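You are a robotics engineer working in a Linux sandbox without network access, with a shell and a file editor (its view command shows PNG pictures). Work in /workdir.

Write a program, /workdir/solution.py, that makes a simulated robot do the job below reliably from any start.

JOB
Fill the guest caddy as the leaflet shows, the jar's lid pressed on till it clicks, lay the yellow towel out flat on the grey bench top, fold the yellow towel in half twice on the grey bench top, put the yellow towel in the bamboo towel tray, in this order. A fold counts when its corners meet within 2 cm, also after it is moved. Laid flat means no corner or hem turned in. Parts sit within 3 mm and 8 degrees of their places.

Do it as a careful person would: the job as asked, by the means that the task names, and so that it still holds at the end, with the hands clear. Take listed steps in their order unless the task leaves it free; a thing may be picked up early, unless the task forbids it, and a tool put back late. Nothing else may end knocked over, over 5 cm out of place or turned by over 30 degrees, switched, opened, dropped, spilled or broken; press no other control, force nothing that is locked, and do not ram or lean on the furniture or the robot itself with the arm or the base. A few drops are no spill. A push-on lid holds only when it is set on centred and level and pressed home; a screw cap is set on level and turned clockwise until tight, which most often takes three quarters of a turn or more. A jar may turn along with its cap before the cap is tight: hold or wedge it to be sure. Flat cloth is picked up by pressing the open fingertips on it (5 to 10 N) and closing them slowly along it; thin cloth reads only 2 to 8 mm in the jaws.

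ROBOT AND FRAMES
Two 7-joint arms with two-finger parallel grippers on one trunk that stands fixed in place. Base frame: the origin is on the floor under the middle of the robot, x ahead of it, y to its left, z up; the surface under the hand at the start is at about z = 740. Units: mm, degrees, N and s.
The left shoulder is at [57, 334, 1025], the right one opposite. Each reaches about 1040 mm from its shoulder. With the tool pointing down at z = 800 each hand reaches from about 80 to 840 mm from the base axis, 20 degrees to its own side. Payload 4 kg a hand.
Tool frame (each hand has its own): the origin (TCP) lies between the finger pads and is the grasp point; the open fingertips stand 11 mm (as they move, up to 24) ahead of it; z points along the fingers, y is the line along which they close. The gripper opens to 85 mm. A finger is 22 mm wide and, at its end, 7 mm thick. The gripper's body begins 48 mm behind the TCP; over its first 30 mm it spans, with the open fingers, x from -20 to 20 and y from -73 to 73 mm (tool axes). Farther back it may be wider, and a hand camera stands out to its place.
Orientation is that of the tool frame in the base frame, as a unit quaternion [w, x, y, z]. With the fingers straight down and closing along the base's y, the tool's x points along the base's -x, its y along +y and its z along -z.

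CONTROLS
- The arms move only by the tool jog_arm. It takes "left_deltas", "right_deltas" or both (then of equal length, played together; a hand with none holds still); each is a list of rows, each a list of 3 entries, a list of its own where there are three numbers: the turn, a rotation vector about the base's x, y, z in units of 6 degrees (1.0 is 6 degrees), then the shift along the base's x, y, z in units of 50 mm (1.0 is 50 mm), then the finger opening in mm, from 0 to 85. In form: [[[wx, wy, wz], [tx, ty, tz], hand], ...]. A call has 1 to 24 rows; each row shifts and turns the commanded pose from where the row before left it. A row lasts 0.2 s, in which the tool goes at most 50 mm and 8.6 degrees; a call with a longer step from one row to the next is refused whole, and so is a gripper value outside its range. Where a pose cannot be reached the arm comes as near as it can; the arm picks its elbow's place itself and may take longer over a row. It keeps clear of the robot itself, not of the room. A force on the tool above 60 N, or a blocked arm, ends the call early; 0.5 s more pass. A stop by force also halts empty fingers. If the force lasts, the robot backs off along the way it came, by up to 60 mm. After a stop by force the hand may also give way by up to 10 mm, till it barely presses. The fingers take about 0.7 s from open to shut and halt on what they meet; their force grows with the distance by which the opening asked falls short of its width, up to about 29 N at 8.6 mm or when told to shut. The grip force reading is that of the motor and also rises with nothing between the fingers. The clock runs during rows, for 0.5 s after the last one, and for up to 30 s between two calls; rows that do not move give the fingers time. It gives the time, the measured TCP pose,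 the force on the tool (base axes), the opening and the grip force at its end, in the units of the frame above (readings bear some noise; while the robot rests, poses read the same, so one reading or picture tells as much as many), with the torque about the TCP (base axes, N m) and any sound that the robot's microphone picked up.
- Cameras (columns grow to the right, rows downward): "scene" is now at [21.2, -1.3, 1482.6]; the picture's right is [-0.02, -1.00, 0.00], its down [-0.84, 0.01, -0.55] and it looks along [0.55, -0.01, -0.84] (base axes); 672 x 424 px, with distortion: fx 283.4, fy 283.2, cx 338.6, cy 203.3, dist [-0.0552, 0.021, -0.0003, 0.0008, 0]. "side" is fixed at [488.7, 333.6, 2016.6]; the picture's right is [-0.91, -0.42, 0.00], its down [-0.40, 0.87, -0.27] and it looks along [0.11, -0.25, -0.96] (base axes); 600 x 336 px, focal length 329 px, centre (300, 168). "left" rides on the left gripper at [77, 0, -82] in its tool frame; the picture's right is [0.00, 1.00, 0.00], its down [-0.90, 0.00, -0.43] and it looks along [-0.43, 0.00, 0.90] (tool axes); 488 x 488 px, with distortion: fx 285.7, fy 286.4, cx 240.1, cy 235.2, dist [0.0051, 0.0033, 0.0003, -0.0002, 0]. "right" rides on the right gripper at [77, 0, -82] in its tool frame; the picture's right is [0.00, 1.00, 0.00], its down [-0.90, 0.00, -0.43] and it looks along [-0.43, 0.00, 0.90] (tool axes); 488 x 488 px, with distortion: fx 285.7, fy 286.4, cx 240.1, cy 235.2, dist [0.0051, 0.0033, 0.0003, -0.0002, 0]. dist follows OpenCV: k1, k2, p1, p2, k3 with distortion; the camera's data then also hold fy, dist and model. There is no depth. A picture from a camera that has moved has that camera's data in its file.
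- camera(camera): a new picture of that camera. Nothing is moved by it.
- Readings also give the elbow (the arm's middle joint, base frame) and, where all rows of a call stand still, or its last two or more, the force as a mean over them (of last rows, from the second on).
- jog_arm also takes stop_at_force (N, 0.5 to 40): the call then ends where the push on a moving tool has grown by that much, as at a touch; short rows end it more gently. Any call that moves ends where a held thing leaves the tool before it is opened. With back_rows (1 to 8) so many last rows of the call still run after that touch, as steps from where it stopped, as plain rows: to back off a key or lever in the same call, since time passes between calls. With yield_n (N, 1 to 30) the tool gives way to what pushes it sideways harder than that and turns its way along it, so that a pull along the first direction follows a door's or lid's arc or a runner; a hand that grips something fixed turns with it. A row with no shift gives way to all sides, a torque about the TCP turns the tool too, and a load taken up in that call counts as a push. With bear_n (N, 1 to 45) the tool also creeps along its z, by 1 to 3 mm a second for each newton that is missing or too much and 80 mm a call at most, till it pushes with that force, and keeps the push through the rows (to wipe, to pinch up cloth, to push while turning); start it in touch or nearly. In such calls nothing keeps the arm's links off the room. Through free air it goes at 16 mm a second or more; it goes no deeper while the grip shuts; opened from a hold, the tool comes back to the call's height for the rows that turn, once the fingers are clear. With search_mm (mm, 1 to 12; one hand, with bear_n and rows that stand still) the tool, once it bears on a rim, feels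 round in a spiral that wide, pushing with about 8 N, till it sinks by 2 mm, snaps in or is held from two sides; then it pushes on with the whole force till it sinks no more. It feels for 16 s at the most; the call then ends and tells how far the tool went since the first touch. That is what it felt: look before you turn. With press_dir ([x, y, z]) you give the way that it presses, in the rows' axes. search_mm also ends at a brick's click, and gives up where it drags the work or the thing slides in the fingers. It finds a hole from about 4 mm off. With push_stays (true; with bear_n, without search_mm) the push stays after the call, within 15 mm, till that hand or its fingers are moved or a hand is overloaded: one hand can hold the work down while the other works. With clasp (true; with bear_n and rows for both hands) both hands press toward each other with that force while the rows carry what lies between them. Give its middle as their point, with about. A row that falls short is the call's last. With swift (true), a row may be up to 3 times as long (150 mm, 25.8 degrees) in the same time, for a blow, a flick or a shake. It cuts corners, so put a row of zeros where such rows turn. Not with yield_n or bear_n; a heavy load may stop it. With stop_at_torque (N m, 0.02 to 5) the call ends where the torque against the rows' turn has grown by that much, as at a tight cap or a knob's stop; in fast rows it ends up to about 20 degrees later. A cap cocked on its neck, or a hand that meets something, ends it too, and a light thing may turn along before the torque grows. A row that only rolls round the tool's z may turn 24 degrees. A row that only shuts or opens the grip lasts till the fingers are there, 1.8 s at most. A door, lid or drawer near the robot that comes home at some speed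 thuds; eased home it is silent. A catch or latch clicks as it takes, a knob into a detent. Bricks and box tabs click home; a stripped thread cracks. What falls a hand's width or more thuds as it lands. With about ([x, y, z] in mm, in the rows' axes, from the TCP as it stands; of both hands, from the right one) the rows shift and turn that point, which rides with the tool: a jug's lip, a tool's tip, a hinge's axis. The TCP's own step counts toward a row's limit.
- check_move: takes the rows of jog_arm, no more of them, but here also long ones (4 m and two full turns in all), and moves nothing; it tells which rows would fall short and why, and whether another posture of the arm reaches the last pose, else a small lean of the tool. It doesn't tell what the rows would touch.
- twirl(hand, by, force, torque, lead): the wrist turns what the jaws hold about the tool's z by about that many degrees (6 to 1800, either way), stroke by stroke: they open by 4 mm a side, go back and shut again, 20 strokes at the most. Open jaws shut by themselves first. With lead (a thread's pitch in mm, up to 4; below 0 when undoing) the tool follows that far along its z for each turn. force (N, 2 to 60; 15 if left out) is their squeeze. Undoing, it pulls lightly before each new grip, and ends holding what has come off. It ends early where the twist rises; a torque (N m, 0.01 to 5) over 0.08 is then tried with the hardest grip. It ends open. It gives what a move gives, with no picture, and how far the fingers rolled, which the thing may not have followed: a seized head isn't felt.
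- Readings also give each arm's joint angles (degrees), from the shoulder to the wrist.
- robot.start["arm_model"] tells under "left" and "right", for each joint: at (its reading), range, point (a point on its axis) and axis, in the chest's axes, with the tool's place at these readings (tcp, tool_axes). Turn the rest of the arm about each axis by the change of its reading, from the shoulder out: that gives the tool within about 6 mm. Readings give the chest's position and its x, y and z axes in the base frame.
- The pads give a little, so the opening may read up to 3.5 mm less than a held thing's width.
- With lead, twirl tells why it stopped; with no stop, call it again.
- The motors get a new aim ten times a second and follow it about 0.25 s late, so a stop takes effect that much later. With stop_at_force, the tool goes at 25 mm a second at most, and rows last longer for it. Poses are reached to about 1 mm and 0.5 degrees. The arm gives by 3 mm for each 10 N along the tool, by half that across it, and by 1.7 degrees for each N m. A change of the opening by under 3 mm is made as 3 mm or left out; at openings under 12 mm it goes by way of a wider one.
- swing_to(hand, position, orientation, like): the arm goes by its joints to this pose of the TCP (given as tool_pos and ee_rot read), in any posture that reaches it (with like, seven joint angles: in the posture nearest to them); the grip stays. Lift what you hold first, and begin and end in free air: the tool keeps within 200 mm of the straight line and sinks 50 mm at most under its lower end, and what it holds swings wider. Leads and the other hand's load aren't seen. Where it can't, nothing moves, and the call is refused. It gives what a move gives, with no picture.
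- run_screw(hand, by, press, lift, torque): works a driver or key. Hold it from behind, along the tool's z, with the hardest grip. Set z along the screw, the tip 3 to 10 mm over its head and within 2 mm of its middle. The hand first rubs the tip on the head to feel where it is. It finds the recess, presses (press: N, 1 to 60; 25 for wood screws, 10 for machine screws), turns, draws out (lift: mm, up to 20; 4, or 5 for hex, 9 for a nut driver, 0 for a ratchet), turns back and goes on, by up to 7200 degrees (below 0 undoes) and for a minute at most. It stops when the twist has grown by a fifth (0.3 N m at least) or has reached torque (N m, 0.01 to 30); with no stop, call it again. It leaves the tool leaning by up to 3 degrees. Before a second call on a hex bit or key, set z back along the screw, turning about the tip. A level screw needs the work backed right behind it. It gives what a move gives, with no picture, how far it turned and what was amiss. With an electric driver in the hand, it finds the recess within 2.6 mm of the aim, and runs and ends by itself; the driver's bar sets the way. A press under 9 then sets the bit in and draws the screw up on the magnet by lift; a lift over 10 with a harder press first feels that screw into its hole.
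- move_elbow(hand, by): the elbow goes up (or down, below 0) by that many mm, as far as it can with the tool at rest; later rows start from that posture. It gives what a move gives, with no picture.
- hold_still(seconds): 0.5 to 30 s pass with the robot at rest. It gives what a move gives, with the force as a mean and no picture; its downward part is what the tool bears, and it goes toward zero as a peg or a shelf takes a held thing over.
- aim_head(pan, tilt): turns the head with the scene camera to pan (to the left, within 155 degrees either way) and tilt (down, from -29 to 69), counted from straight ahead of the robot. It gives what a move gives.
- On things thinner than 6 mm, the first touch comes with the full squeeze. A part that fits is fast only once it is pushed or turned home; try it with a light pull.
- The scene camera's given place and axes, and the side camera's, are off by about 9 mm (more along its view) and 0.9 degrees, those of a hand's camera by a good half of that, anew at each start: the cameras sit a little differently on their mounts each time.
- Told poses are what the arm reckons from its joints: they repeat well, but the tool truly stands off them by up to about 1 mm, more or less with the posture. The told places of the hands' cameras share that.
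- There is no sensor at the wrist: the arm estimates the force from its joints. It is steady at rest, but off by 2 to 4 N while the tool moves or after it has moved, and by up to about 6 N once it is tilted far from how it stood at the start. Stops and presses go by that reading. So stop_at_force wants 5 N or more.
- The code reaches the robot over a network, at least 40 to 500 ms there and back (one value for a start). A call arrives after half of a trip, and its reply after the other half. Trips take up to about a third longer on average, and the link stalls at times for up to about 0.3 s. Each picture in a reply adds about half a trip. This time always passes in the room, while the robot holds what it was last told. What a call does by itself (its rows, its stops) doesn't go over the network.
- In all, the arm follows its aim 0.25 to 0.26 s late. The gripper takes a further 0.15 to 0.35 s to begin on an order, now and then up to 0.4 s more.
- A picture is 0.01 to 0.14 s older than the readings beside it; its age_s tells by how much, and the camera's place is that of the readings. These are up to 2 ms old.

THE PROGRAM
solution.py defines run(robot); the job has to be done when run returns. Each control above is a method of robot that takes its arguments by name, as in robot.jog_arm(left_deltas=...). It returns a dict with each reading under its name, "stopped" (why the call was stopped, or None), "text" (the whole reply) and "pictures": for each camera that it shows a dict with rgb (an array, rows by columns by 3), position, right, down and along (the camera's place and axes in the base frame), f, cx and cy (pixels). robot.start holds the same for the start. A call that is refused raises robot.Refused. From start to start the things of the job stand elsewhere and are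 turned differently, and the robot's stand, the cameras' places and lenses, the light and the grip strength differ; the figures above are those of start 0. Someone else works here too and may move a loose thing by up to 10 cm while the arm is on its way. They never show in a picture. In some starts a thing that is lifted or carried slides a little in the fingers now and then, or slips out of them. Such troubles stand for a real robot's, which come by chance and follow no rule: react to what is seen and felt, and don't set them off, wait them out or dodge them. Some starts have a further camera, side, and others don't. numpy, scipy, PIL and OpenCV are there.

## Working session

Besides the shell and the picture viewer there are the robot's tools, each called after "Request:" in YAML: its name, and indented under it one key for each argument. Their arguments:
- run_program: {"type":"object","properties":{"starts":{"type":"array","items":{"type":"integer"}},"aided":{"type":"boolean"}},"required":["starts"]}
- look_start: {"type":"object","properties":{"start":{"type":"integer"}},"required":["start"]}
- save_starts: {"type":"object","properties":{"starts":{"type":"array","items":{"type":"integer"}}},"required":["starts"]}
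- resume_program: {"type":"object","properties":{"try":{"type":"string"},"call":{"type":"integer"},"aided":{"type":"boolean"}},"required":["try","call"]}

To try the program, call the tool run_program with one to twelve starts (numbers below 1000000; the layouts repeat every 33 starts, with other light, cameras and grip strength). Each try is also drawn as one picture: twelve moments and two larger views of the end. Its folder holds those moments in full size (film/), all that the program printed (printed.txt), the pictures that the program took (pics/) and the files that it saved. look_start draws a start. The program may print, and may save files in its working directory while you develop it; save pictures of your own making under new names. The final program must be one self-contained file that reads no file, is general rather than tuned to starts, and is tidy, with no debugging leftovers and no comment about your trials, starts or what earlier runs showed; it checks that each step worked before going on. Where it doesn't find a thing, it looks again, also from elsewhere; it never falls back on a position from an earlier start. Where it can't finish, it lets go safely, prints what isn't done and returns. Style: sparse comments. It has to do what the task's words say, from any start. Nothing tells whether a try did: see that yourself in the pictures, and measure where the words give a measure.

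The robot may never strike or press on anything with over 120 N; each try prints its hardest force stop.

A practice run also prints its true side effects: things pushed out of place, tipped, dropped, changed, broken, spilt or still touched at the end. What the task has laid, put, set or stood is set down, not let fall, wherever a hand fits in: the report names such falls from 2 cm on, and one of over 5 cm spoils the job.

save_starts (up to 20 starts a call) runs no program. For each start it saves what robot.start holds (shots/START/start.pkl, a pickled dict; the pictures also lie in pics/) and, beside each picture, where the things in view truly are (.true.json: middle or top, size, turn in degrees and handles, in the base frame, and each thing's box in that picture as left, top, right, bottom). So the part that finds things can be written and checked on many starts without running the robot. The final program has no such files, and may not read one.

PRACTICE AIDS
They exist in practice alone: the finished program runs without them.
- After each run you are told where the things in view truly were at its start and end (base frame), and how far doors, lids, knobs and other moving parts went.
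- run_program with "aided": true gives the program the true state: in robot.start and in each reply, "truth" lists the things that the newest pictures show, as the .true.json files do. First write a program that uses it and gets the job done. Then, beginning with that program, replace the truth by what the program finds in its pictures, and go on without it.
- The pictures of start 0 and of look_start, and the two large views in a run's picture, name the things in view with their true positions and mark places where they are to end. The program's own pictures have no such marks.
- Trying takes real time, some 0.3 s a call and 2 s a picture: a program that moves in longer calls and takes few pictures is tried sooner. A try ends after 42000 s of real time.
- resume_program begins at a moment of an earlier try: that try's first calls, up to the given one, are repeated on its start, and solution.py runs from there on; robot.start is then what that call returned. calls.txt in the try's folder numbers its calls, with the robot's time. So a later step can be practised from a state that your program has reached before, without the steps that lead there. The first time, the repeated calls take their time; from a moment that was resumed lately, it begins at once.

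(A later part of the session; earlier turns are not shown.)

```bash
cd /workdir/dev; cat p50_cloth.py p40_outline.py
```

```text
# ---------------------------------------------------------------- handling cloth

LEANS = {0: 0, 16: 1.6, -16: 1.6, 30: 3, -30: 3}
HOVER = 130.0
THINNEST, THICKEST = 2.2, 24.0
Spot = namedtuple("Spot", "p height along tilt", defaults=(0.0,))


class Missed(Trouble):
    """The fingers shut on nothing."""


def flat(degrees):
    return toward(degrees)[:2]


class Pinch(namedtuple("Pinch", "p along thickness opening dip follow force corner", defaults=(3.0, 52.0, 0.0, True, 10.0, None))):
    """Fingers that close on the line along, which points into the cloth; the outer one may dip to the bench beside it."""

    @classmethod
    def on_hem(cls, corner, side):
        """A flat layer only gathers along a hem; side is -1 for the one clockwise of the corner's middle line."""
        along = corner.inward + side * corner.angle / 2
        return cls(corner.p + 31 * flat(along) + 11 * flat(along - 90 * side), along, corner=corner)

    @classmethod
    def across(cls, corner):
        """A corner that is creased already gathers across its middle line."""
        depth = np.clip(28 / np.tan(np.radians(corner.angle / 2)), 26, 60)
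        return cls(corner.p + depth * flat(corner.inward), corner.inward + 90, 3, 36, 0, False, 7, corner)

    def spot(self, corner, height, inward):
        """Where the fingertips are when the pinched corner is at a place."""
        turned = inward - self.corner.inward
        return Spot(corner + turn(Z, turned)[:2, :2] @ (self.p - self.corner.p), height, self.along + turned)

    @property
    def sweep(self):
        """The hand follows its outer finger, so that the inner one keeps the rest of the towel in place."""
        return toward(self.along) * self.follow * (self.opening / 2 - 4)


class Hold:
    """A pinch, with the side that the hand faces and its lean about the closing line."""

    def __init__(self, hand, pinch, twist, lean):
        self.hand, self.pinch, self.twist, self.lean = hand, pinch, twist, lean
        down = self.pose(Spot(pinch.p, pinch.thickness + 2, pinch.along), level=pinch.opening > 0)
        R = turn(toward(pinch.along + 90), -np.degrees(pinch.dip / (pinch.opening + 7))) @ down.R
        self.down = Pose(down.apply([0, 0, 24]) - 24 * R[:, 2] - pinch.dip / 2 * Z, R)

    def pose(self, spot, level=False):
        """The tool's pose with the fingertips at a spot; its tilt leans the wrist ahead."""
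        R = turn(toward(spot.along + 90), spot.tilt) @ facing(spot.along + self.twist, self.lean)
        tips = vec(spot.p, self.hand.rig.bench.z + spot.height)
        pose = self.hand.eased(Pose(tips - 24 * R[:, 2], R), R[:, 1] if level else None)
        return pose.shifted(Z * 11 * np.abs(pose.R[2, :2]).sum())

    @property
    def place(self):
        return self.hand.pose.apply([0, 0, 24])[:2]

    @property
    def along(self):
        return self.hand.pose.R[:, 1] * -np.sign(self.twist)


class Fingers:
    """Pinches, carries and drags cloth. A path is a function that gives the spots for a hold."""

    def __init__(self, rig):
        self.rig, self.holds = rig, {}

    def plan(self, pinches, path):
        """The cost of the best holds for the pinches, and those holds with their poses."""
        @functools.cache
        def option(hand, twist, lean):
            if hand in pinches:
                hold = Hold(hand, pinches[hand], twist, lean)
                poses = [hand.eased(hold.down.shifted(HOVER * Z)), hold.down, *map(hold.pose, path(hold))]
                strain, q, _ = hand.route(poses[0], poses[1:], heed=len(pinches) == 1)
            else:
                hold, q = self.holds[hand], hand.joints
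                poses = [hand.pose, hand.pose, *map(hold.pose, path(hold))]
                track = hand.chain.follow(q, poses)
                strain = min(hand.strain(track), 9) if track else np.inf
            return strain, hold, poses, strain < 10 and [hand.chain.body(q) for q in hand.chain.stations(q, poses)]

        hands = [hand for hand in self.rig.hands[::-1] if hand in pinches or hand in self.holds]
        manners = [((twist, lean), cost) for twist in (90, -90) for lean, cost in LEANS.items()]
        choices = itertools.product(*[manners if hand in pinches else [((0, 0), 0)] for hand in hands])
        best, chosen = np.inf, None
        for choice in sorted(choices, key=lambda choice: sum(cost for _, cost in choice)):
            cost = sum(cost for _, cost in choice)
            if cost >= best:
                break
            options = [option(hand, *manner) for hand, (manner, _) in zip(hands, choice)]
            if all(bodies for *_, bodies in options):
                gap = min(map(apart, options[0][3], options[1][3])) if len(hands) == 2 else np.inf
                cost += sum(strain for strain, *_ in options) + max(0, 30 - gap) / 5
                if gap > 12 and cost < best:
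                    best, chosen = cost, [(hold, poses) for _, hold, poses, _ in options if hold.hand in pinches]
        return best, chosen

    def reach(self, path, *choices):
        """Sets the fingers down for the first choice of pinches that comes easily, else for the best one."""
        best, chosen = np.inf, None
        for rank, pinches in enumerate(choices):
            if best > 4 + 3 * rank:
                cost, holds = self.plan(pinches, path)
                if cost + 3 * rank < best:
                    best, chosen = cost + 3 * rank, holds
        if chosen is None:
            raise Trouble("the towel cannot be taken there")
        report("plan", round(best, 1), [(h.hand.name, h.twist, h.lean, h.pinch.opening, h.pinch.p) for h, _ in chosen])
        for hold, poses in chosen:
            other = self.rig.other(hold.hand)
            if other not in self.holds and hold.hand.route(poses[0], poses[1:])[0] >= 10:
                other.park()
            hold.hand.travel(poses[0], poses[1:], grip=hold.pinch.opening)
            self.holds[hold.hand] = hold
        self.rig.move({hold.hand: [hold.down.shifted(30 * Z), hold.down] for hold, _ in chosen}, step=25)
        return [hold for hold, _ in chosen]

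    def pinch(self, path, *choices, tries=2):
        holds = self.reach(path, *choices)
        steps, force = np.linspace(0, 1, 8), holds[0].pinch.force
        for attempt in range(tries):
            for hold in holds if attempt else ():
                hold.hand.shift(15 * Z, grip=10)
                hold.hand.move(hold.down.shifted(15 * Z), grip=hold.pinch.opening)
                hold.hand.move(hold.down)
            self.rig.play({hold.hand: [(hold.hand.pose, hold.pinch.opening)] * 3 for hold in holds}, bear_n=force, **PRESS)
            self.rig.play({hold.hand: [(hold.hand.pose.shifted(went * hold.pinch.sweep), hold.pinch.opening * (1 - shut))
                                       for went, shut in zip([0, *steps, 1], [*steps, 1, 1])] for hold in holds},
                          bear_n=force, **PRESS)
            if self.rig.stopped:
                self.rig.play({hold.hand: [(hold.hand.pose, hold.hand.opening * (1 - shut)) for shut in (*steps, 1)]
                               for hold in holds}, bear_n=force, **PRESS)
            report("pinched", [hold.hand.opening for hold in holds])
            if any(hold.hand.opening > THICKEST for hold in holds):
                self.release(*self.holds)
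                raise Trouble("the pinch caught something else than the towel")
            holds = [hold for hold in holds if hold.hand.opening < THINNEST]
            if not holds:
                return
        raise Missed("the pinch caught no cloth")

    def carry(self, path, part=slice(None), step=35, **options):
        self.rig.move({hand: [hold.pose(spot) for spot in path(hold)[part]] for hand, hold in self.holds.items()},
                      step=step, **options)

    def shake(self, by):
        self.rig.play({hand: [(hand.pose.shifted(sign * by), 0) for sign in (1, -1, 1, -1, 0)] for hand in self.holds}, swift=True)

    def release(self, *hands):
        """Undoes the pinch, so that the gathered cloth unrolls outward."""
        holds = [self.holds[hand] for hand in hands]
        ends = {hold: hold.hand.eased(hold.hand.pose.shifted(-norm(hold.pinch.sweep) * unit(hold.along * [1, 1, 0]))) for hold in holds}
        self.rig.play({hold.hand: [(hold.hand.pose.blend(end, t), 16 + t * (hold.pinch.opening - 16)) for t in np.linspace(0, 1, 6)]
                       for hold, end in ends.items()})
        self.withdraw(*hands)

    def withdraw(self, *hands):
        for hand in hands:
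            self.holds.pop(hand, None)
        self.rig.move({hand: [hand.pose.shifted(30 * Z), hand.eased(hand.pose.shifted(HOVER * Z))] for hand in hands}, roughly=True)

    def drag(self, strokes, thickness=3.0):
        """Presses shut fingers on the cloth and slides it from one point to another."""
        def path(hold):
            return [Spot(p, thickness + 2, 0) for p in np.linspace(*strokes[hold.hand], 4)[1:]]

        self.reach(path, {hand: Pinch(start, 0, thickness, 0) for hand, (start, _) in strokes.items()})
        self.carry(path, step=10, bear_n=5, **PRESS)
        self.withdraw(*strokes)

    def slide(self, hand, start, along, stations, thickness):
        """Presses open fingers on a folded cloth and slides it through stations of place and heading."""
        height = thickness - 8

        def path(_):
            return [Spot(place, height, turned) for place, turned in stations]

        hold, = self.reach(path, {hand: Pinch(start, along, thickness, 72, follow=False)})
        hand.stay(6, bear_n=7, **PRESS)
        height = hand.pose.p[2] - hold.down.p[2] + thickness + 2
        self.carry(path, step=12, bear_n=5, **PRESS)
        self.withdraw(hand)


# ---------------------------------------------------------------- seeing the towel

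TOWEL_SHORT, TOWEL_LONG = 294.0, 392.0
Corner = namedtuple("Corner", "p inward angle sides")


class Quad(namedtuple("Quad", "points corners gap")):
    """Far left, near left, near right and far right; corners has None where the outline has no square one."""

    @property
    def sides(self):
        """Lengths of the left, near, right and far side."""
        return np.linalg.norm(np.roll(self.points, -1, 0) - self.points, axis=1)

    @property
    def yaw(self):
        return heading(self.points[0] - self.points[1] + self.points[3] - self.points[2])


def yellowness(rgb, grey):
    """Above 1 for the towel, below 1 for wood; glare pales them both."""
    r, g, b = np.moveaxis(rgb / grey, -1, 0)
    return (np.minimum(r, g) - b) / (np.maximum(r, g) + 0.08) / np.interp(rgb[..., 0], [190, 245], [0.41, 0.315])


def fit_line(points):
    middle = points.mean(0)
    along = np.linalg.svd(points - middle, full_matrices=False)[2][0]
    return middle, along * np.sign(along @ (points[-1] - points[0]))


def cross(a, b):
    return a[..., 0] * b[..., 1] - a[..., 1] * b[..., 0]


def meet(first, second):
    (p, u), (q, v) = first, second
    return p + u * cross(q - p, v) / cross(u, v)


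def see_towel(views, bench, z, wooden, cell=1.5):
    """The outline of the largest yellow patch, laid on a level plane; near wooden things it has to be more yellow."""
    grid = Grid(bench.front - 60, bench.front + BENCH_DEPTH - 60, bench.right, bench.left, cell)
    score, seen = np.zeros(grid.shape), np.zeros(grid.shape, bool)
    doubtful = np.uint8(grid.points(z)[..., 0] < bench.front + 5)
    for view in views:
        rgb, valid = view.plan(grid, z)
        fresh = valid & ~seen
        score[fresh] = yellowness(rgb[fresh], view.grey(bench))
        seen |= valid
        eye = view.camera().p
        for points in wooden:
            shadow = eye + (points - eye) * (z - eye[2]) / (points[:, 2:] - eye[2])
            hull = cv2.convexHull(np.int32((shadow[:, :2] - grid.origin)[:, ::-1] / cell))
            cv2.polylines(cv2.fillPoly(doubtful, [hull], 1), [hull], True, 1, round(30 / cell))
    core = cv2.morphologyEx(np.uint8(score > 0.65 + 0.35 * doubtful), cv2.MORPH_OPEN, np.ones((3, 3)))
    count, labels = cv2.connectedComponents(cv2.dilate(core, np.ones((5, 5))) & (score > 0.6))
    weight = np.bincount(labels[(core > 0) & (score > 1)], minlength=count)
    if weight.max() * cell ** 2 < 2500:
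        return None
    mask = (labels == weight.argmax()).astype(np.uint8)
    cells = max(cv2.findContours(mask, cv2.RETR_EXTERNAL, cv2.CHAIN_APPROX_NONE)[0], key=len)[:, 0, ::-1]
    blind = cv2.dilate((~seen).astype(np.uint8), np.ones((7, 7)), borderValue=1)[tuple(cells.T)] > 0
    return Outline(gaussian_filter1d(grid.place(cells), 1.2, axis=0, mode="wrap"), blind)


class Outline:
    """The towel's silhouette as an anticlockwise rim with a point at each millimetre; blind marks where sight ends."""

    def __init__(self, rim, blind):
        run = np.cumsum(np.linalg.norm(rim - np.roll(rim, 1, 0), axis=1))
        marks = np.arange(run[0], run[-1])
        self.rim = np.c_[np.interp(marks, run, rim[:, 0]), np.interp(marks, run, rim[:, 1])]
        self.blind = np.interp(marks, run, blind) > 0
        if cross(self.rim, np.roll(self.rim, -1, 0)).sum() < 0:
            self.rim, self.blind = self.rim[::-1], self.blind[::-1]
        slices = cross(self.rim, np.roll(self.rim, -1, 0)) / 2
        self.area = slices.sum()
        self.middle = slices @ (self.rim + np.roll(self.rim, -1, 0)) / (3 * self.area)
        self.corners = self.find_corners()

    def depth(self, point):
        """How far inside the silhouette a point lies."""
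        return cv2.pointPolygonTest(self.rim.astype(np.float32), tuple(map(float, point[:2])), True)

    def straight_run(self, start, way):
        """The rim points from one of them on, as far as they keep to a line."""
        order = (start + way * np.arange(min(450, len(self.rim) // 2))) % len(self.rim)
        points, end = self.rim[order], 20
        while end + 5 < len(points) and not self.blind[order[end:end + 5]].any():
            chord = unit(points[end + 5] - points[3])
            if np.abs(cross(points[3:end + 5] - points[3], chord)).max() > 2.5 + end / 70:
                break
            end += 5
        return points[3:end]

    def find_corners(self):
        back, ahead = np.roll(self.rim, 20, 0) - self.rim, np.roll(self.rim, -20, 0) - self.rim
        angles = np.degrees(np.arctan2(cross(ahead, back), (ahead * back).sum(1))) % 360
        sharpest = minimum_filter1d(angles, 31, mode="wrap")
        clear = ~maximum_filter1d(self.blind, 41, mode="wrap")
        corners = []
        for i in np.flatnonzero((angles == sharpest) & (angles < 140) & clear):
            runs = [self.straight_run(i, way) for way in (1, -1)]
            (_, u), (_, v) = lines = [fit_line(run[:50]) for run in runs]
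            tip = meet(*lines) if abs(cross(u, v)) > 0.3 else self.rim[i]
            tip = tip if norm(tip - self.rim[i]) < 8 else self.rim[i]
            angle = np.degrees(np.arccos(np.clip(u @ v, -1, 1)))
            corners.append(Corner(tip, heading(u + v), angle, [run[-1] - tip for run in runs]))
        return corners

    def quad(self, yaw=0.0):
        box = cv2.boxPoints(cv2.minAreaRect(self.rim.astype(np.float32)))
        yaw += wrap(heading(box[1] - box[0]) - yaw, 90)
        points, corners = [], []
        for outward in yaw + np.array([45, 135, 225, 315]):
            tip = self.rim[(self.rim @ toward(outward)[:2]).argmax()]
            corner = next((c for c in self.corners if norm(c.p - tip) < 10 and abs(c.angle - 90) < 20), None)
            points.append(corner.p if corner else tip)
            corners.append(corner)
        polygon = np.float32(points)
        gap = max(abs(cv2.pointPolygonTest(polygon, tuple(p), True)) for p in self.rim[::4].tolist())
        return Quad(np.array(points), corners, np.inf if self.blind.any() else gap)

    def short_hems(self):
        """Pairs of square corners with a short hem between them, which runs anticlockwise."""
        square = [c for c in self.corners if abs(c.angle - 90) < 18]
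        return [(a, b) for a, b in itertools.permutations(square, 2) if -30 < norm(b.p - a.p) - TOWEL_SHORT < 12
                and abs(wrap(heading(b.p - a.p) - a.inward + 45)) < 15 and abs(wrap(heading(a.p - b.p) - b.inward - 45)) < 15]
```

```bash
cd /workdir/dev; cat p20_vision.py p25_bench.py p90_main.py dev_common.py x8.py x40.py x48.py x49.py build.sh mockall.sh; ls
```

```text
# ---------------------------------------------------------------- pictures

def block(x, y, z):
    return np.array(list(itertools.product(x, y, z)), float)


def gripper_blocks(opening, knuckle_width=20):
    """Corners of convex parts that enclose the gripper, in the tool frame."""
    half, tip = opening / 2, tip_ahead(opening)
    parts = [block((-21, 21), (-45, 45), (-80, -46)), block((-38, 38), (-45, 45), (-150, -80))]
    for s in (-1, 1):
        knuckle = block((-knuckle_width, knuckle_width), (s * half, s * (half + 27)), (tip - 52, tip - 40))
        parts.append(np.vstack([block((-11, 11), (s * half, s * (half + 8)), (tip,)),
                                block((-11, 11), (s * half, s * (half + 14)), (tip - 40,))]))
        parts.append(np.vstack([knuckle, block((-20, 20), (s * 10, s * (62 + half / 4)), (-80,))]))
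    return parts


class View:
    """A picture and the geometry of its camera."""

    def __init__(self, picture, hand=None):
        self.rgb = picture["rgb"].astype(np.float32)
        self.told = Pose(vec(picture["position"]),
                         orthonormal(np.array([picture["right"], picture["down"], picture["along"]]).T))
        self.focal = vec(picture["f"], picture.get("fy", picture["f"]))
        self.centre = vec(picture["cx"], picture["cy"])
        self.dist = vec(picture.get("dist", np.zeros(5)))
        self.hand = hand
        self.free = np.ones(self.rgb.shape[:2], np.uint8)
        if hand:
            self.tool = hand.pose
            for part in gripper_blocks(hand.opening):
                self.hide(self.tool.apply(part), 14)

    def camera(self, mount=None):
        if self.hand is None:
            return self.told
        mount = self.hand.mount if mount is None else mount
        return self.told @ Pose(mount[:3], turn(mount[3:], 1))

    def project(self, points, mount=None):
        eye = self.camera(mount)
        local = (np.asarray(points, float) - eye.p) @ eye.R
        x, y = np.moveaxis(np.clip(local[..., :2] / np.maximum(local[..., 2:], 5), -2.5, 2.5), -1, 0)
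        k1, k2, p1, p2, _ = self.dist
        r = x * x + y * y
        gain = 1 + k1 * r + k2 * r * r
        bent = [x * gain + 2 * p1 * x * y + p2 * (r + 2 * x * x), y * gain + p1 * (r + 2 * y * y) + 2 * p2 * x * y]
        return np.stack(bent, -1) * self.focal + self.centre

    def locate(self, pixels, z):
        """Where the rays through the pixels meet a level plane."""
        eye = self.camera()
        flat = cv2.undistortPoints((np.reshape(pixels, (-1, 1, 2)) - self.centre) / self.focal, np.eye(3), self.dist)
        rays = np.c_[flat[:, 0], np.ones(len(flat))] @ eye.R.T
        return eye.p + rays * ((z - eye.p[2]) / np.minimum(rays[:, 2:], -1e-3))

    def hide(self, points, margin=2):
        hull = cv2.convexHull(self.project(points).round().astype(np.int32))
        cv2.fillPoly(self.free, [hull], 0)
        cv2.polylines(self.free, [hull], True, 0, margin)

    def read(self, image, pixels, how=cv2.INTER_LINEAR):
        pixels = np.asarray(pixels, np.float32)
        if not pixels.size:
            return np.zeros(pixels.shape[:-1] + image.shape[2:])
        return cv2.remap(image, pixels.reshape(len(pixels), -1, 2), None, how).reshape(pixels.shape[:-1] + image.shape[2:])

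    def shows(self, pixels):
        inside = ((pixels > 3) & (pixels < np.array(self.free.shape[::-1]) - 4)).all(-1)
        return inside & (self.read(self.free, pixels, cv2.INTER_NEAREST) > 0)

    def grey(self, bench):
        """The colour in which this picture shows the bench top."""
        grid = Grid(bench.front + 30, bench.front + 580, bench.right + 30, bench.left - 30, 10)
        pixels = self.project(grid.points(bench.z))
        colours = self.read(self.rgb, pixels)[self.shows(pixels)]
        dull = colours[(np.ptp(colours, axis=1) < 0.25 * colours.max(1)) & (colours.max(1) > 50)]
        return np.median(dull if len(dull) > 20 else self.rgb.reshape(-1, 3), axis=0) + 1

    def chroma(self):
        """Hue and saturation as a point in the plane, with the bench's grey at its origin."""
        hue, saturation, _ = cv2.split(cv2.cvtColor(cv2.blur(self.rgb, (3, 3)) / self.hand.grey, cv2.COLOR_RGB2HSV))
        return np.dstack(cv2.polarToCart(saturation, hue, angleInDegrees=True))

    def edge_distances(self):
        """For each of 8 directions, how many pixels away the nearest edge runs that way."""
        smooth = cv2.GaussianBlur(self.rgb, (0, 0), 0.8)
        dx, dy = cv2.Sobel(smooth, -1, 1, 0), cv2.Sobel(smooth, -1, 0, 1)
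        channel = (dx ** 2 + dy ** 2).argmax(2)[..., None]
        dx, dy = (np.take_along_axis(d, channel, 2)[..., 0] for d in (dx, dy))
        edges = cv2.Canny(dx.astype(np.int16), dy.astype(np.int16), 12, 24, L2gradient=True) > 0
        direction = np.degrees(np.arctan2(dy, dx)) + 90
        return np.array([cv2.distanceTransform((~edges | (np.abs(wrap(direction - 22.5 * i, 180)) > 24)).astype(np.uint8),
                                               cv2.DIST_L2, 3) for i in range(8)])

    def edge_match(self, pixels, tangents, slack):
        """How well edges run through the pixels, give or take slack times the tangents' length."""
        direction = np.round(np.arctan2(tangents[..., 1], tangents[..., 0]) * 8 / np.pi).astype(int) % 8
        column, row = np.moveaxis(np.clip(pixels + 0.5, 0, np.array(self.free.shape[::-1]) - 1).astype(int), -1, 0)
        tolerance = 1 + 0.7 * slack * np.median(np.linalg.norm(tangents[0], axis=-1))
        return 1 / (1 + (self.edge_distances[direction, row, column] / tolerance) ** 2)

    def trace(self, pose, contour, mount=None):
        """A contour's pixels and normals, and which of them are in sight."""
        pixels = self.project(pose.apply(contour[:, :3]), mount)
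        normals = (self.project(pose.apply(contour[:, :3] + contour[:, 3:]), mount) - pixels) @ [[0, -1], [1, 0]]
        return pixels, normals / (np.linalg.norm(normals, axis=1, keepdims=True) + 1e-9), self.shows(pixels[None])[0]

    def nearest_edges(self, pixels, normals, reach):
        """The strongest edge within reach along each normal, and whether there is one."""
        steps = np.arange(-reach - 0.75, reach + 0.76, 0.25)
        probes = pixels[:, None] + steps[:, None] * normals[:, None]
        profile = sum(self.read(self.rgb, probes + side * normals[:, None, ::-1] * [1, -1], cv2.INTER_CUBIC) for side in (-1, 0, 1))
        slope = np.linalg.norm(profile[:, 4:] - profile[:, :-4], axis=2) / 3
        before, here, after = slope[:, :-2], slope[:, 1:-1], slope[:, 2:]
        peaks = here * ((here >= before) & (here >= after)) / (1 + (steps[3:-3] / reach) ** 2)
        at = np.arange(len(pixels)), peaks.argmax(1)
        between = 0.125 * (before[at] - after[at]) / np.minimum(before[at] - 2 * here[at] + after[at], -1e-6)
        return pixels + normals * (steps[3:-3][at[1]] + between)[:, None], peaks[at] > 3

    def plan(self, grid, z):
        """The picture laid out on a level plane, and where it is valid."""
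        pixels = self.project(grid.points(z))
        return self.read(self.rgb, pixels), self.shows(pixels)


class Grid:
    """Cells of a plan view; rows run along x and columns along y."""

    def __init__(self, x0, x1, y0, y1, cell):
        self.origin, self.cell = vec(x0, y0), cell
        self.shape = int((x1 - x0) / cell) + 1, int((y1 - y0) / cell) + 1

    def place(self, cells):
        return self.origin + np.asarray(cells, float) * self.cell

    def points(self, z):
        return np.dstack([self.place(np.dstack(np.indices(self.shape))), np.full(self.shape, z)])


def find_bench(views, near=None, z=740.0):
    """The bench, from the shadow lines at the foot of its side walls and the drop at its front edge."""
    grid = Grid(30, 900, -900, 900, 3)
    depth, width = 160, round((BENCH_WIDTH + 2 * WALL_GAP) / 3)
    sides = fronts = 0
    for view in views:
        slack = 6 if view.hand else 45
        rgb, valid = view.plan(grid, z)
        light = cv2.GaussianBlur(np.log(rgb.mean(2) + 10), (0, 0), 1.2)
        valid = cv2.erode(valid.astype(np.uint8), np.ones((15, 15)))
        lines = np.cumsum(valid * np.clip(np.minimum(np.roll(light, 7, 1), np.roll(light, -7, 1)) - light, 0, 0.2), 0)
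        drops = np.cumsum(valid * np.clip(np.roll(light, -2, 0) - np.roll(light, 2, 0), -0.4, 0.4), 1)
        lines = gaussian_filter1d(maximum_filter1d(lines[depth:] - lines[:-depth], slack // 3 + 1, 1), slack / 6 + 1, 1)
        sides += lines[:, width:] + lines[:, :-width]
        fronts += gaussian_filter1d((drops[:, width:] - drops[:, :-width])[:-depth], slack / 12 + 0.5, 0)
    places = grid.place(np.dstack(np.indices(sides.shape))) + [FRONT_LIP, BENCH_WIDTH + WALL_GAP]
    barred = 0 if near is None else 1e6 * (np.abs(places - [near.front, near.left]).max(2) > 45)
    column = (3 * sides + fronts - barred).max(0).argmax()
    return Bench(*places[(fronts - barred)[:, column].argmax(), column], z)


def run(robot):
    rig = Rig(robot)
    rig.leave_walls()
    caddy = CaddyWork(rig)
    caddy.fill()
    TowelWork(rig, caddy.caddy).finish()

np.set_printoptions(precision=1, suppress=True, linewidth=200, legacy='1.25')
import os, pickle, builtins, traceback
_LOG = open('log.txt', 'w', buffering=1) if 'runs' in os.getcwd() else None
def print(*a, **k): builtins.print(*a, **k, file=_LOG)
START = int(os.environ.get('N') or (os.getcwd().split('start')[-1].split('_')[0] if 'start' in os.getcwd() else 0))
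def resumed(robot):
    if 'arm_model' not in robot.start:
        first = pickle.load(open(f'/workdir/shots/{START % 33}/start.pkl', 'rb'))
        robot.start = {**first, **robot.start, 'resumed': True}
    import glob, json
    for f in glob.glob(f'/workdir/shots/{START % 33}/pics/*.true.json'):
        for t in json.load(open(f))['things']: TRUTH[t['name']] = t
def guarded(f):
    def run(robot):
        resumed(robot)
        try: f(robot)
        except Exception:
            print(traceback.format_exc()); builtins.print(traceback.format_exc()[-200:])
    return run
_call = Rig.call
TRUTH = {}
import time as _time
_T0 = _time.time(); print('wall clock', _T0)
def _predict(h, rows):
    p, q, big = h.pose, h.joints, 0
    for w, t, g in rows:
        p = Pose(p.p + 50 * np.array(t), turn(w, 6) @ p.R)
        n = h.chain.settle(q, p, 6)[0]; big = max(big, np.abs(n - q).max()); q = n
    return q, big
def _logged(self, control, **a):
    pred = {h: _predict(h, a[h.name + '_deltas']) for h in self.hands if h.name + '_deltas' in a}
    r = _call(self, control, **a)
    for h, (q, big) in pred.items():
        if not r['stopped'] and np.abs(q - h.joints).max() > 6: print('   ELBOW?', h.name, 'predicted', q.round(), 'step', round(big, 1))
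    self.n = getattr(self, 'n', 0) + 1
    for t in r.get('truth', []): TRUTH[t['name']] = t
    if control == 'camera':
        t = TRUTH.get('yellow towel')
        print(f'#{self.n} camera', a['camera'], (str(t['own_corners']).replace('.0',''), t['lies_open'], t['top_z']) if t and SHOW_TOWEL else '')
    else:
        hs = [h for h in self.hands if h.name + '_deltas' in a or a.get('hand') == h.name] or self.hands
        o = {k: v for k, v in a.items() if k not in ('left_deltas', 'right_deltas', 'position', 'orientation', 'like', 'hand')}
        extra = {k: v for k, v in r.items() if not k.startswith(('left_', 'right_', 'chest', 'head', 'truth', 'pictures', 'text', 'time_s', 'stopped')) and 'joints allow' not in k}
        print(f'#{self.n} {control[:5]} t={r["time_s"]} w={_time.time()-_T0:.0f}', o or '', *[f'{h.name[0]} {h.pose.p} j{np.round(h.joints).astype(int)} F{h.force} o{h.opening}' for h in hs], (r['stopped'] or '')[:110], extra or '')
    if r.get('time_s', 0) > CAP: raise RuntimeError('time cap')
    return r
CAP = 1e9
Rig.call = _logged
SHOW_TOWEL = False
def truth_bench(robot):
    for t in robot.start.get('truth', []): TRUTH[t['name']] = t
    b = TRUTH['grey bench top']['top']
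    return Bench(b[0] - 390, b[1] + 570, 740.0)
def note(view, o):
    if o is None: return print('   no outline')
    print('   outline area %.0f' % o.area, 'blind %.2f' % o.blind.mean(), *['%s a%d s%d/%d' % (c.p.round(), c.angle, norm(c.sides[0]), norm(c.sides[1])) for c in o.corners])

NAMES={'green bottle':'green shampoo bottle','yellow bottle':'yellow conditioner bottle','blue bottle':'blue shower gel bottle','pink bottle':'pink body milk bottle','jar':'cotton pad jar','tumbler':'white tumbler','soap dish':'guest soap dish','soap':'lavender soap bar','lid':'wooden jar lid','caddy':'walnut guest caddy','towel tray':'bamboo towel tray'}
def report(what, *a):
    a=list(a)
    if a and isinstance(a[0],Shape):
        sh,s=a[:2]; t=TRUTH.get(NAMES[sh.name],{}); c=s.pose.apply(sh.size*Z/2)
        a[:2]=[sh.name,c,'yaw %.1f'%s.pose.yaw if sh.period else '','q %.2f %.2f %.2f'%tuple(s[1:]),'err',c-vec(t.get('centre',t.get('top',[0,0,0]))),'tilt',t.get('tilt'),'|']
    print('  >',what,*a)
DROPS={}
def inject(w):
    if START not in DROPS: return
    name,frac=DROPS[START]; ins=w.insert; done=[]
    def insert(part,transfer,held):
        if part.name==name and not done:
            done.append(1); h=w.hand; seat=spun(w.seat(part),transfer.spin_to); goal=w.lifted(seat@held.inverse(),seat); a=h.pose
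            n=int(a.steps_to(goal,30,7))+2
            w.rig.play({h:[(a.blend(goal,(i+1)/n),0 if i+3<frac*n else transfer.grip.width+12) for i in range(min(n,int(frac*n)+2))]}); h.set_grip(0); print('INJECTED drop')
            raise Trouble('dropped')
        ins(part,transfer,held)
    w.insert=insert
def caddy_score():
    c=TRUTH[NAMES['caddy']]; cp=standing(*c['centre'][:2],740,c['yaw']); out=[]
    for part in PARTS:
        t=TRUTH[NAMES[part.name]]; d=cp.inverse().apply(t['centre'])-part.middle(SEATS[part][0])
        dy=wrap(t['yaw']-c['yaw'],180) if part.period else 0
        if norm(d[:2])>2.2 or abs(d[2])>1.6 or t['tilt']>3 or abs(dy)>4: out.append((part.name,d.round(1),t['tilt'],dy))
    print('SCORE caddy t',RIG[0].state['time_s'],out or 'all in')
RIG=[]
def do_caddy(robot):
    rig=Rig(robot); RIG.append(rig); b=TRUTH['grey bench top']['top']; print('true bench',b[0]-390,b[1]+570,vars(rig.bench)); rig.leave_walls()
    w=CaddyWork(rig); inject(w)
    try: w.fill()
    except Trouble as e: print('GAVE UP',e)
    rig.picture('left'); caddy_score(); return w
@guarded
def run(robot): do_caddy(robot)
CAP=560
SHOW_TOWEL=True
def score(tag):
    t=TRUTH['yellow towel']; d=np.array(t['own_corners'],float)[:,:2]
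    print('SCORE',tag,'t',RIG[0].state['time_s'],'open',t['lies_open'],'top',t['top_z'],'spread %.0f'%max(norm(a-b) for a in d for b in d),'pairs',sorted(round(norm(a-b)) for a,b in itertools.combinations(d,2))[:2],np.array(t['own_corners']).astype(int).tolist())
def show(tag,q): report(tag,q.points.round().astype(int).tolist(),q.sides.round(),round(min(q.gap,999))); score(tag)
def towel_only(robot):
    rig=Rig(robot); RIG.append(rig); rig.leave_walls(); w=CaddyWork(rig); persist(w.calibrate,3); return w
@guarded
def run(robot):
    w=do_caddy(robot) if FULL(START) else towel_only(robot)
    TowelWork(w.rig,w.caddy).finish()
FULL=lambda s: True
CAP=1000
FULL=lambda s: False
CAP=400
MOCK='V' in os.environ
def own(): return np.array(TRUTH['yellow towel']['own_corners'],float)
def find_bench(views,before=None): return Bench(0,0,740.)
def setup(robot):
    rig=Rig(robot); RIG.append(rig); b=rig.bench=truth_bench(robot)
    c=TRUTH['walnut guest caddy']; w=TowelWork(rig,standing(*c['centre'][:2],740,c['yaw'])); w.lane=b.middle-165
    w.tray=standing(*b.at(420,-440))
    return w
def variant():
    ls=open('/workdir/dev/queue.txt').read().strip().split('\n')
    if not MOCK: open('/workdir/dev/queue.txt','w').write('\n'.join(ls[1:]))
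    return ls[0]
def say(*a): print(*a); builtins.print(*a)
@guarded
def run(robot):
    w=setup(robot); rig=w.rig; L,R=rig.hands; v=variant(); say(v)
    log=open(f'/workdir/runs/{SRC}_start{START}/log.txt').read(); import re
    q=np.array(eval(re.search(r'> fold1 (\[\[.*?\]\])',log)[1]),float); end,start=q[1:3]
    c=np.array(eval(re.search(r'SCORE flat.*?(\[\[.*\]\])',log)[1]),float); m=c.mean(0)
    I={('F' if p[0]>m[0] else 'N')+('L' if p[1]>m[1] else 'R'):i for i,p in enumerate(c)}; ix=[I[k] for k in ('FL','NL','NR','FR')]
    goal=start+unit(end-start)*(norm(end-start)+298)/2; along=heading(goal-start); ahead,behind=flat(along),flat(along-90)
    insets={L:15,R:168}
    w.holds={h:Hold(h,Pinch(start+32*ahead+insets[h]*behind,along,6,78,5),t,0) for h,t in ((L,-90),(R,90))}
    def pose(h,short,height,tilt,aside=3): return w.holds[h].pose(Spot(goal-short*ahead+(insets[h]+aside)*behind,height,along,tilt))
    def go(l,r,step=15,**k): rig.move({h:[pose(h,*s) for s in ss] for h,ss in ((L,l),(R,r)) if ss},step=step,**k)
    def land(short=70,height=20,tl=48,tr=0,more=8): go([(short+12,height+25,tl),(short,height,tl)],[(short+12,height+25+more,tr),(short,height+more,tr)])
    def grip(o,orr=None): rig.play({L:[(L.pose,o)],R:[(R.pose,orr or o)]})
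    def opn(os_,k=-1,hands=(L,R),pad=2,keep=0):
        # k=-1: the leading finger stays; k=+1: the trailing one stays
        g0={h:max(h.opening,12) if h.grip else 12 for h in hands}
        rig.play({h:[(h.pose.shifted(k*w.holds[h].along*(o-g0[h])/2+keep*h.pose.R[:,2]*(tip_ahead(g0[h])-tip_ahead(o))),o) for o in list(os_)+[os_[-1]]*pad] for h in hands})
    def by(l,r,step=8): rig.move({h:[h.eased(h.pose.shifted(vec(a*ahead,z))) for a,z in ss] for h,ss in ((L,l),(R,r)) if ss},step=step)
    def pic(tag='',cams=('left',)):
        for c in cams: rig.picture(c)
        P=own()[ix]; r=np.c_[(P[:,:2]-goal)@behind,(P[:,:2]-goal)@ahead,P[:,2]-740]
        say(tag,' '.join('%s%+.0f%+.0f^%.0f'%(n,*p) for n,p in zip(('L0','L1','R1','R0'),r)),'s%.0f'%max(norm((a-b)[:2]) for a in r for b in r),'top%.0f'%(TRUTH['yellow towel']['top_z']-740))
    def fin(cams=('left',)): by([(0,60)],[(0,60)],30); pic('end',cams)
    exec(v,{**globals(),**locals()})
SRC='062'
CAP=1e9
#!/bin/bash
# build.sh EXPERIMENT : parts + dev logging + experiment
cd /workdir; cat dev/p[1-8][0-9]_*.py dev/dev_common.py $(for f in "$@"; do echo dev/$f; done) > solution.py
#!/bin/bash
# mockall.sh FAKE [starts] : plans of all layouts with the kinematic mock
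cd /workdir; cat solution.py dev/$1 > /tmp/s.py; shift
one(){ V=0 N=$1 python3 dev/mock.py $1 /tmp/s.py > /tmp/mock_$1.txt 2>&1; }; export -f one
echo ${@:-$(seq 0 32)} | tr ' ' '\n' | OMP_NUM_THREADS=1 xargs -P2 -I{} bash -c 'one {}'
base0.py
build.sh
c.sh
cal0.npy
cal1.npy
dev_common.py
exp.py
fake15.py
fake3.py
fake30.py
fake40.py
fake42.py
fake8.py
flatpics.py
folds.py
four.py
g.sh
geo0.py
kin0.py
last.py
lay.py
lg.sh
mock.py
mockall.sh
modes.py
mont.py
none.py
off.py
old2_p50.py
old3_p50.py
old4_p50.py
old4_p55.py
old5_p10.py
old5_p50.py
old5_p55.py
old6_p30.py
old6_p35.py
old6_p55.py
old7_p55.py
old_p50.py
opens.py
ov.py
p10_core.py
p20_vision.py
p25_bench.py
p30_parts.py
p35_caddy.py
p40_outline.py
p50_cloth.py
p55_towel.py
p90_main.py
pick.py
prof.py
queue.txt
s.sh
sheet.py
strip.py
t1.py
t10.py
t11.py
t12.py
t13.py
t14.py
t15.py
t2.py
t20.py
t21.py
t3.py
t4.py
t5.py
t6.py
t7.py
t8.py
t9.py
tl.py
x1.py
x10.py
x11.py
x12.py
x13.py
x14.py
x15.py
x16.py
x17.py
x18.py
x19.py
x2.py
x20.py
x21.py
x22.py
x23.py
x24.py
x25.py
x3.py
x30.py
x4.py
x40.py
x41.py
x42.py
x43.py
x44.py
x45.py
x46.py
x47.py
x48.py
x49.py
x5.py
x6.py
x7.py
x8.py
x9.py
xl.py
xlib.py
```

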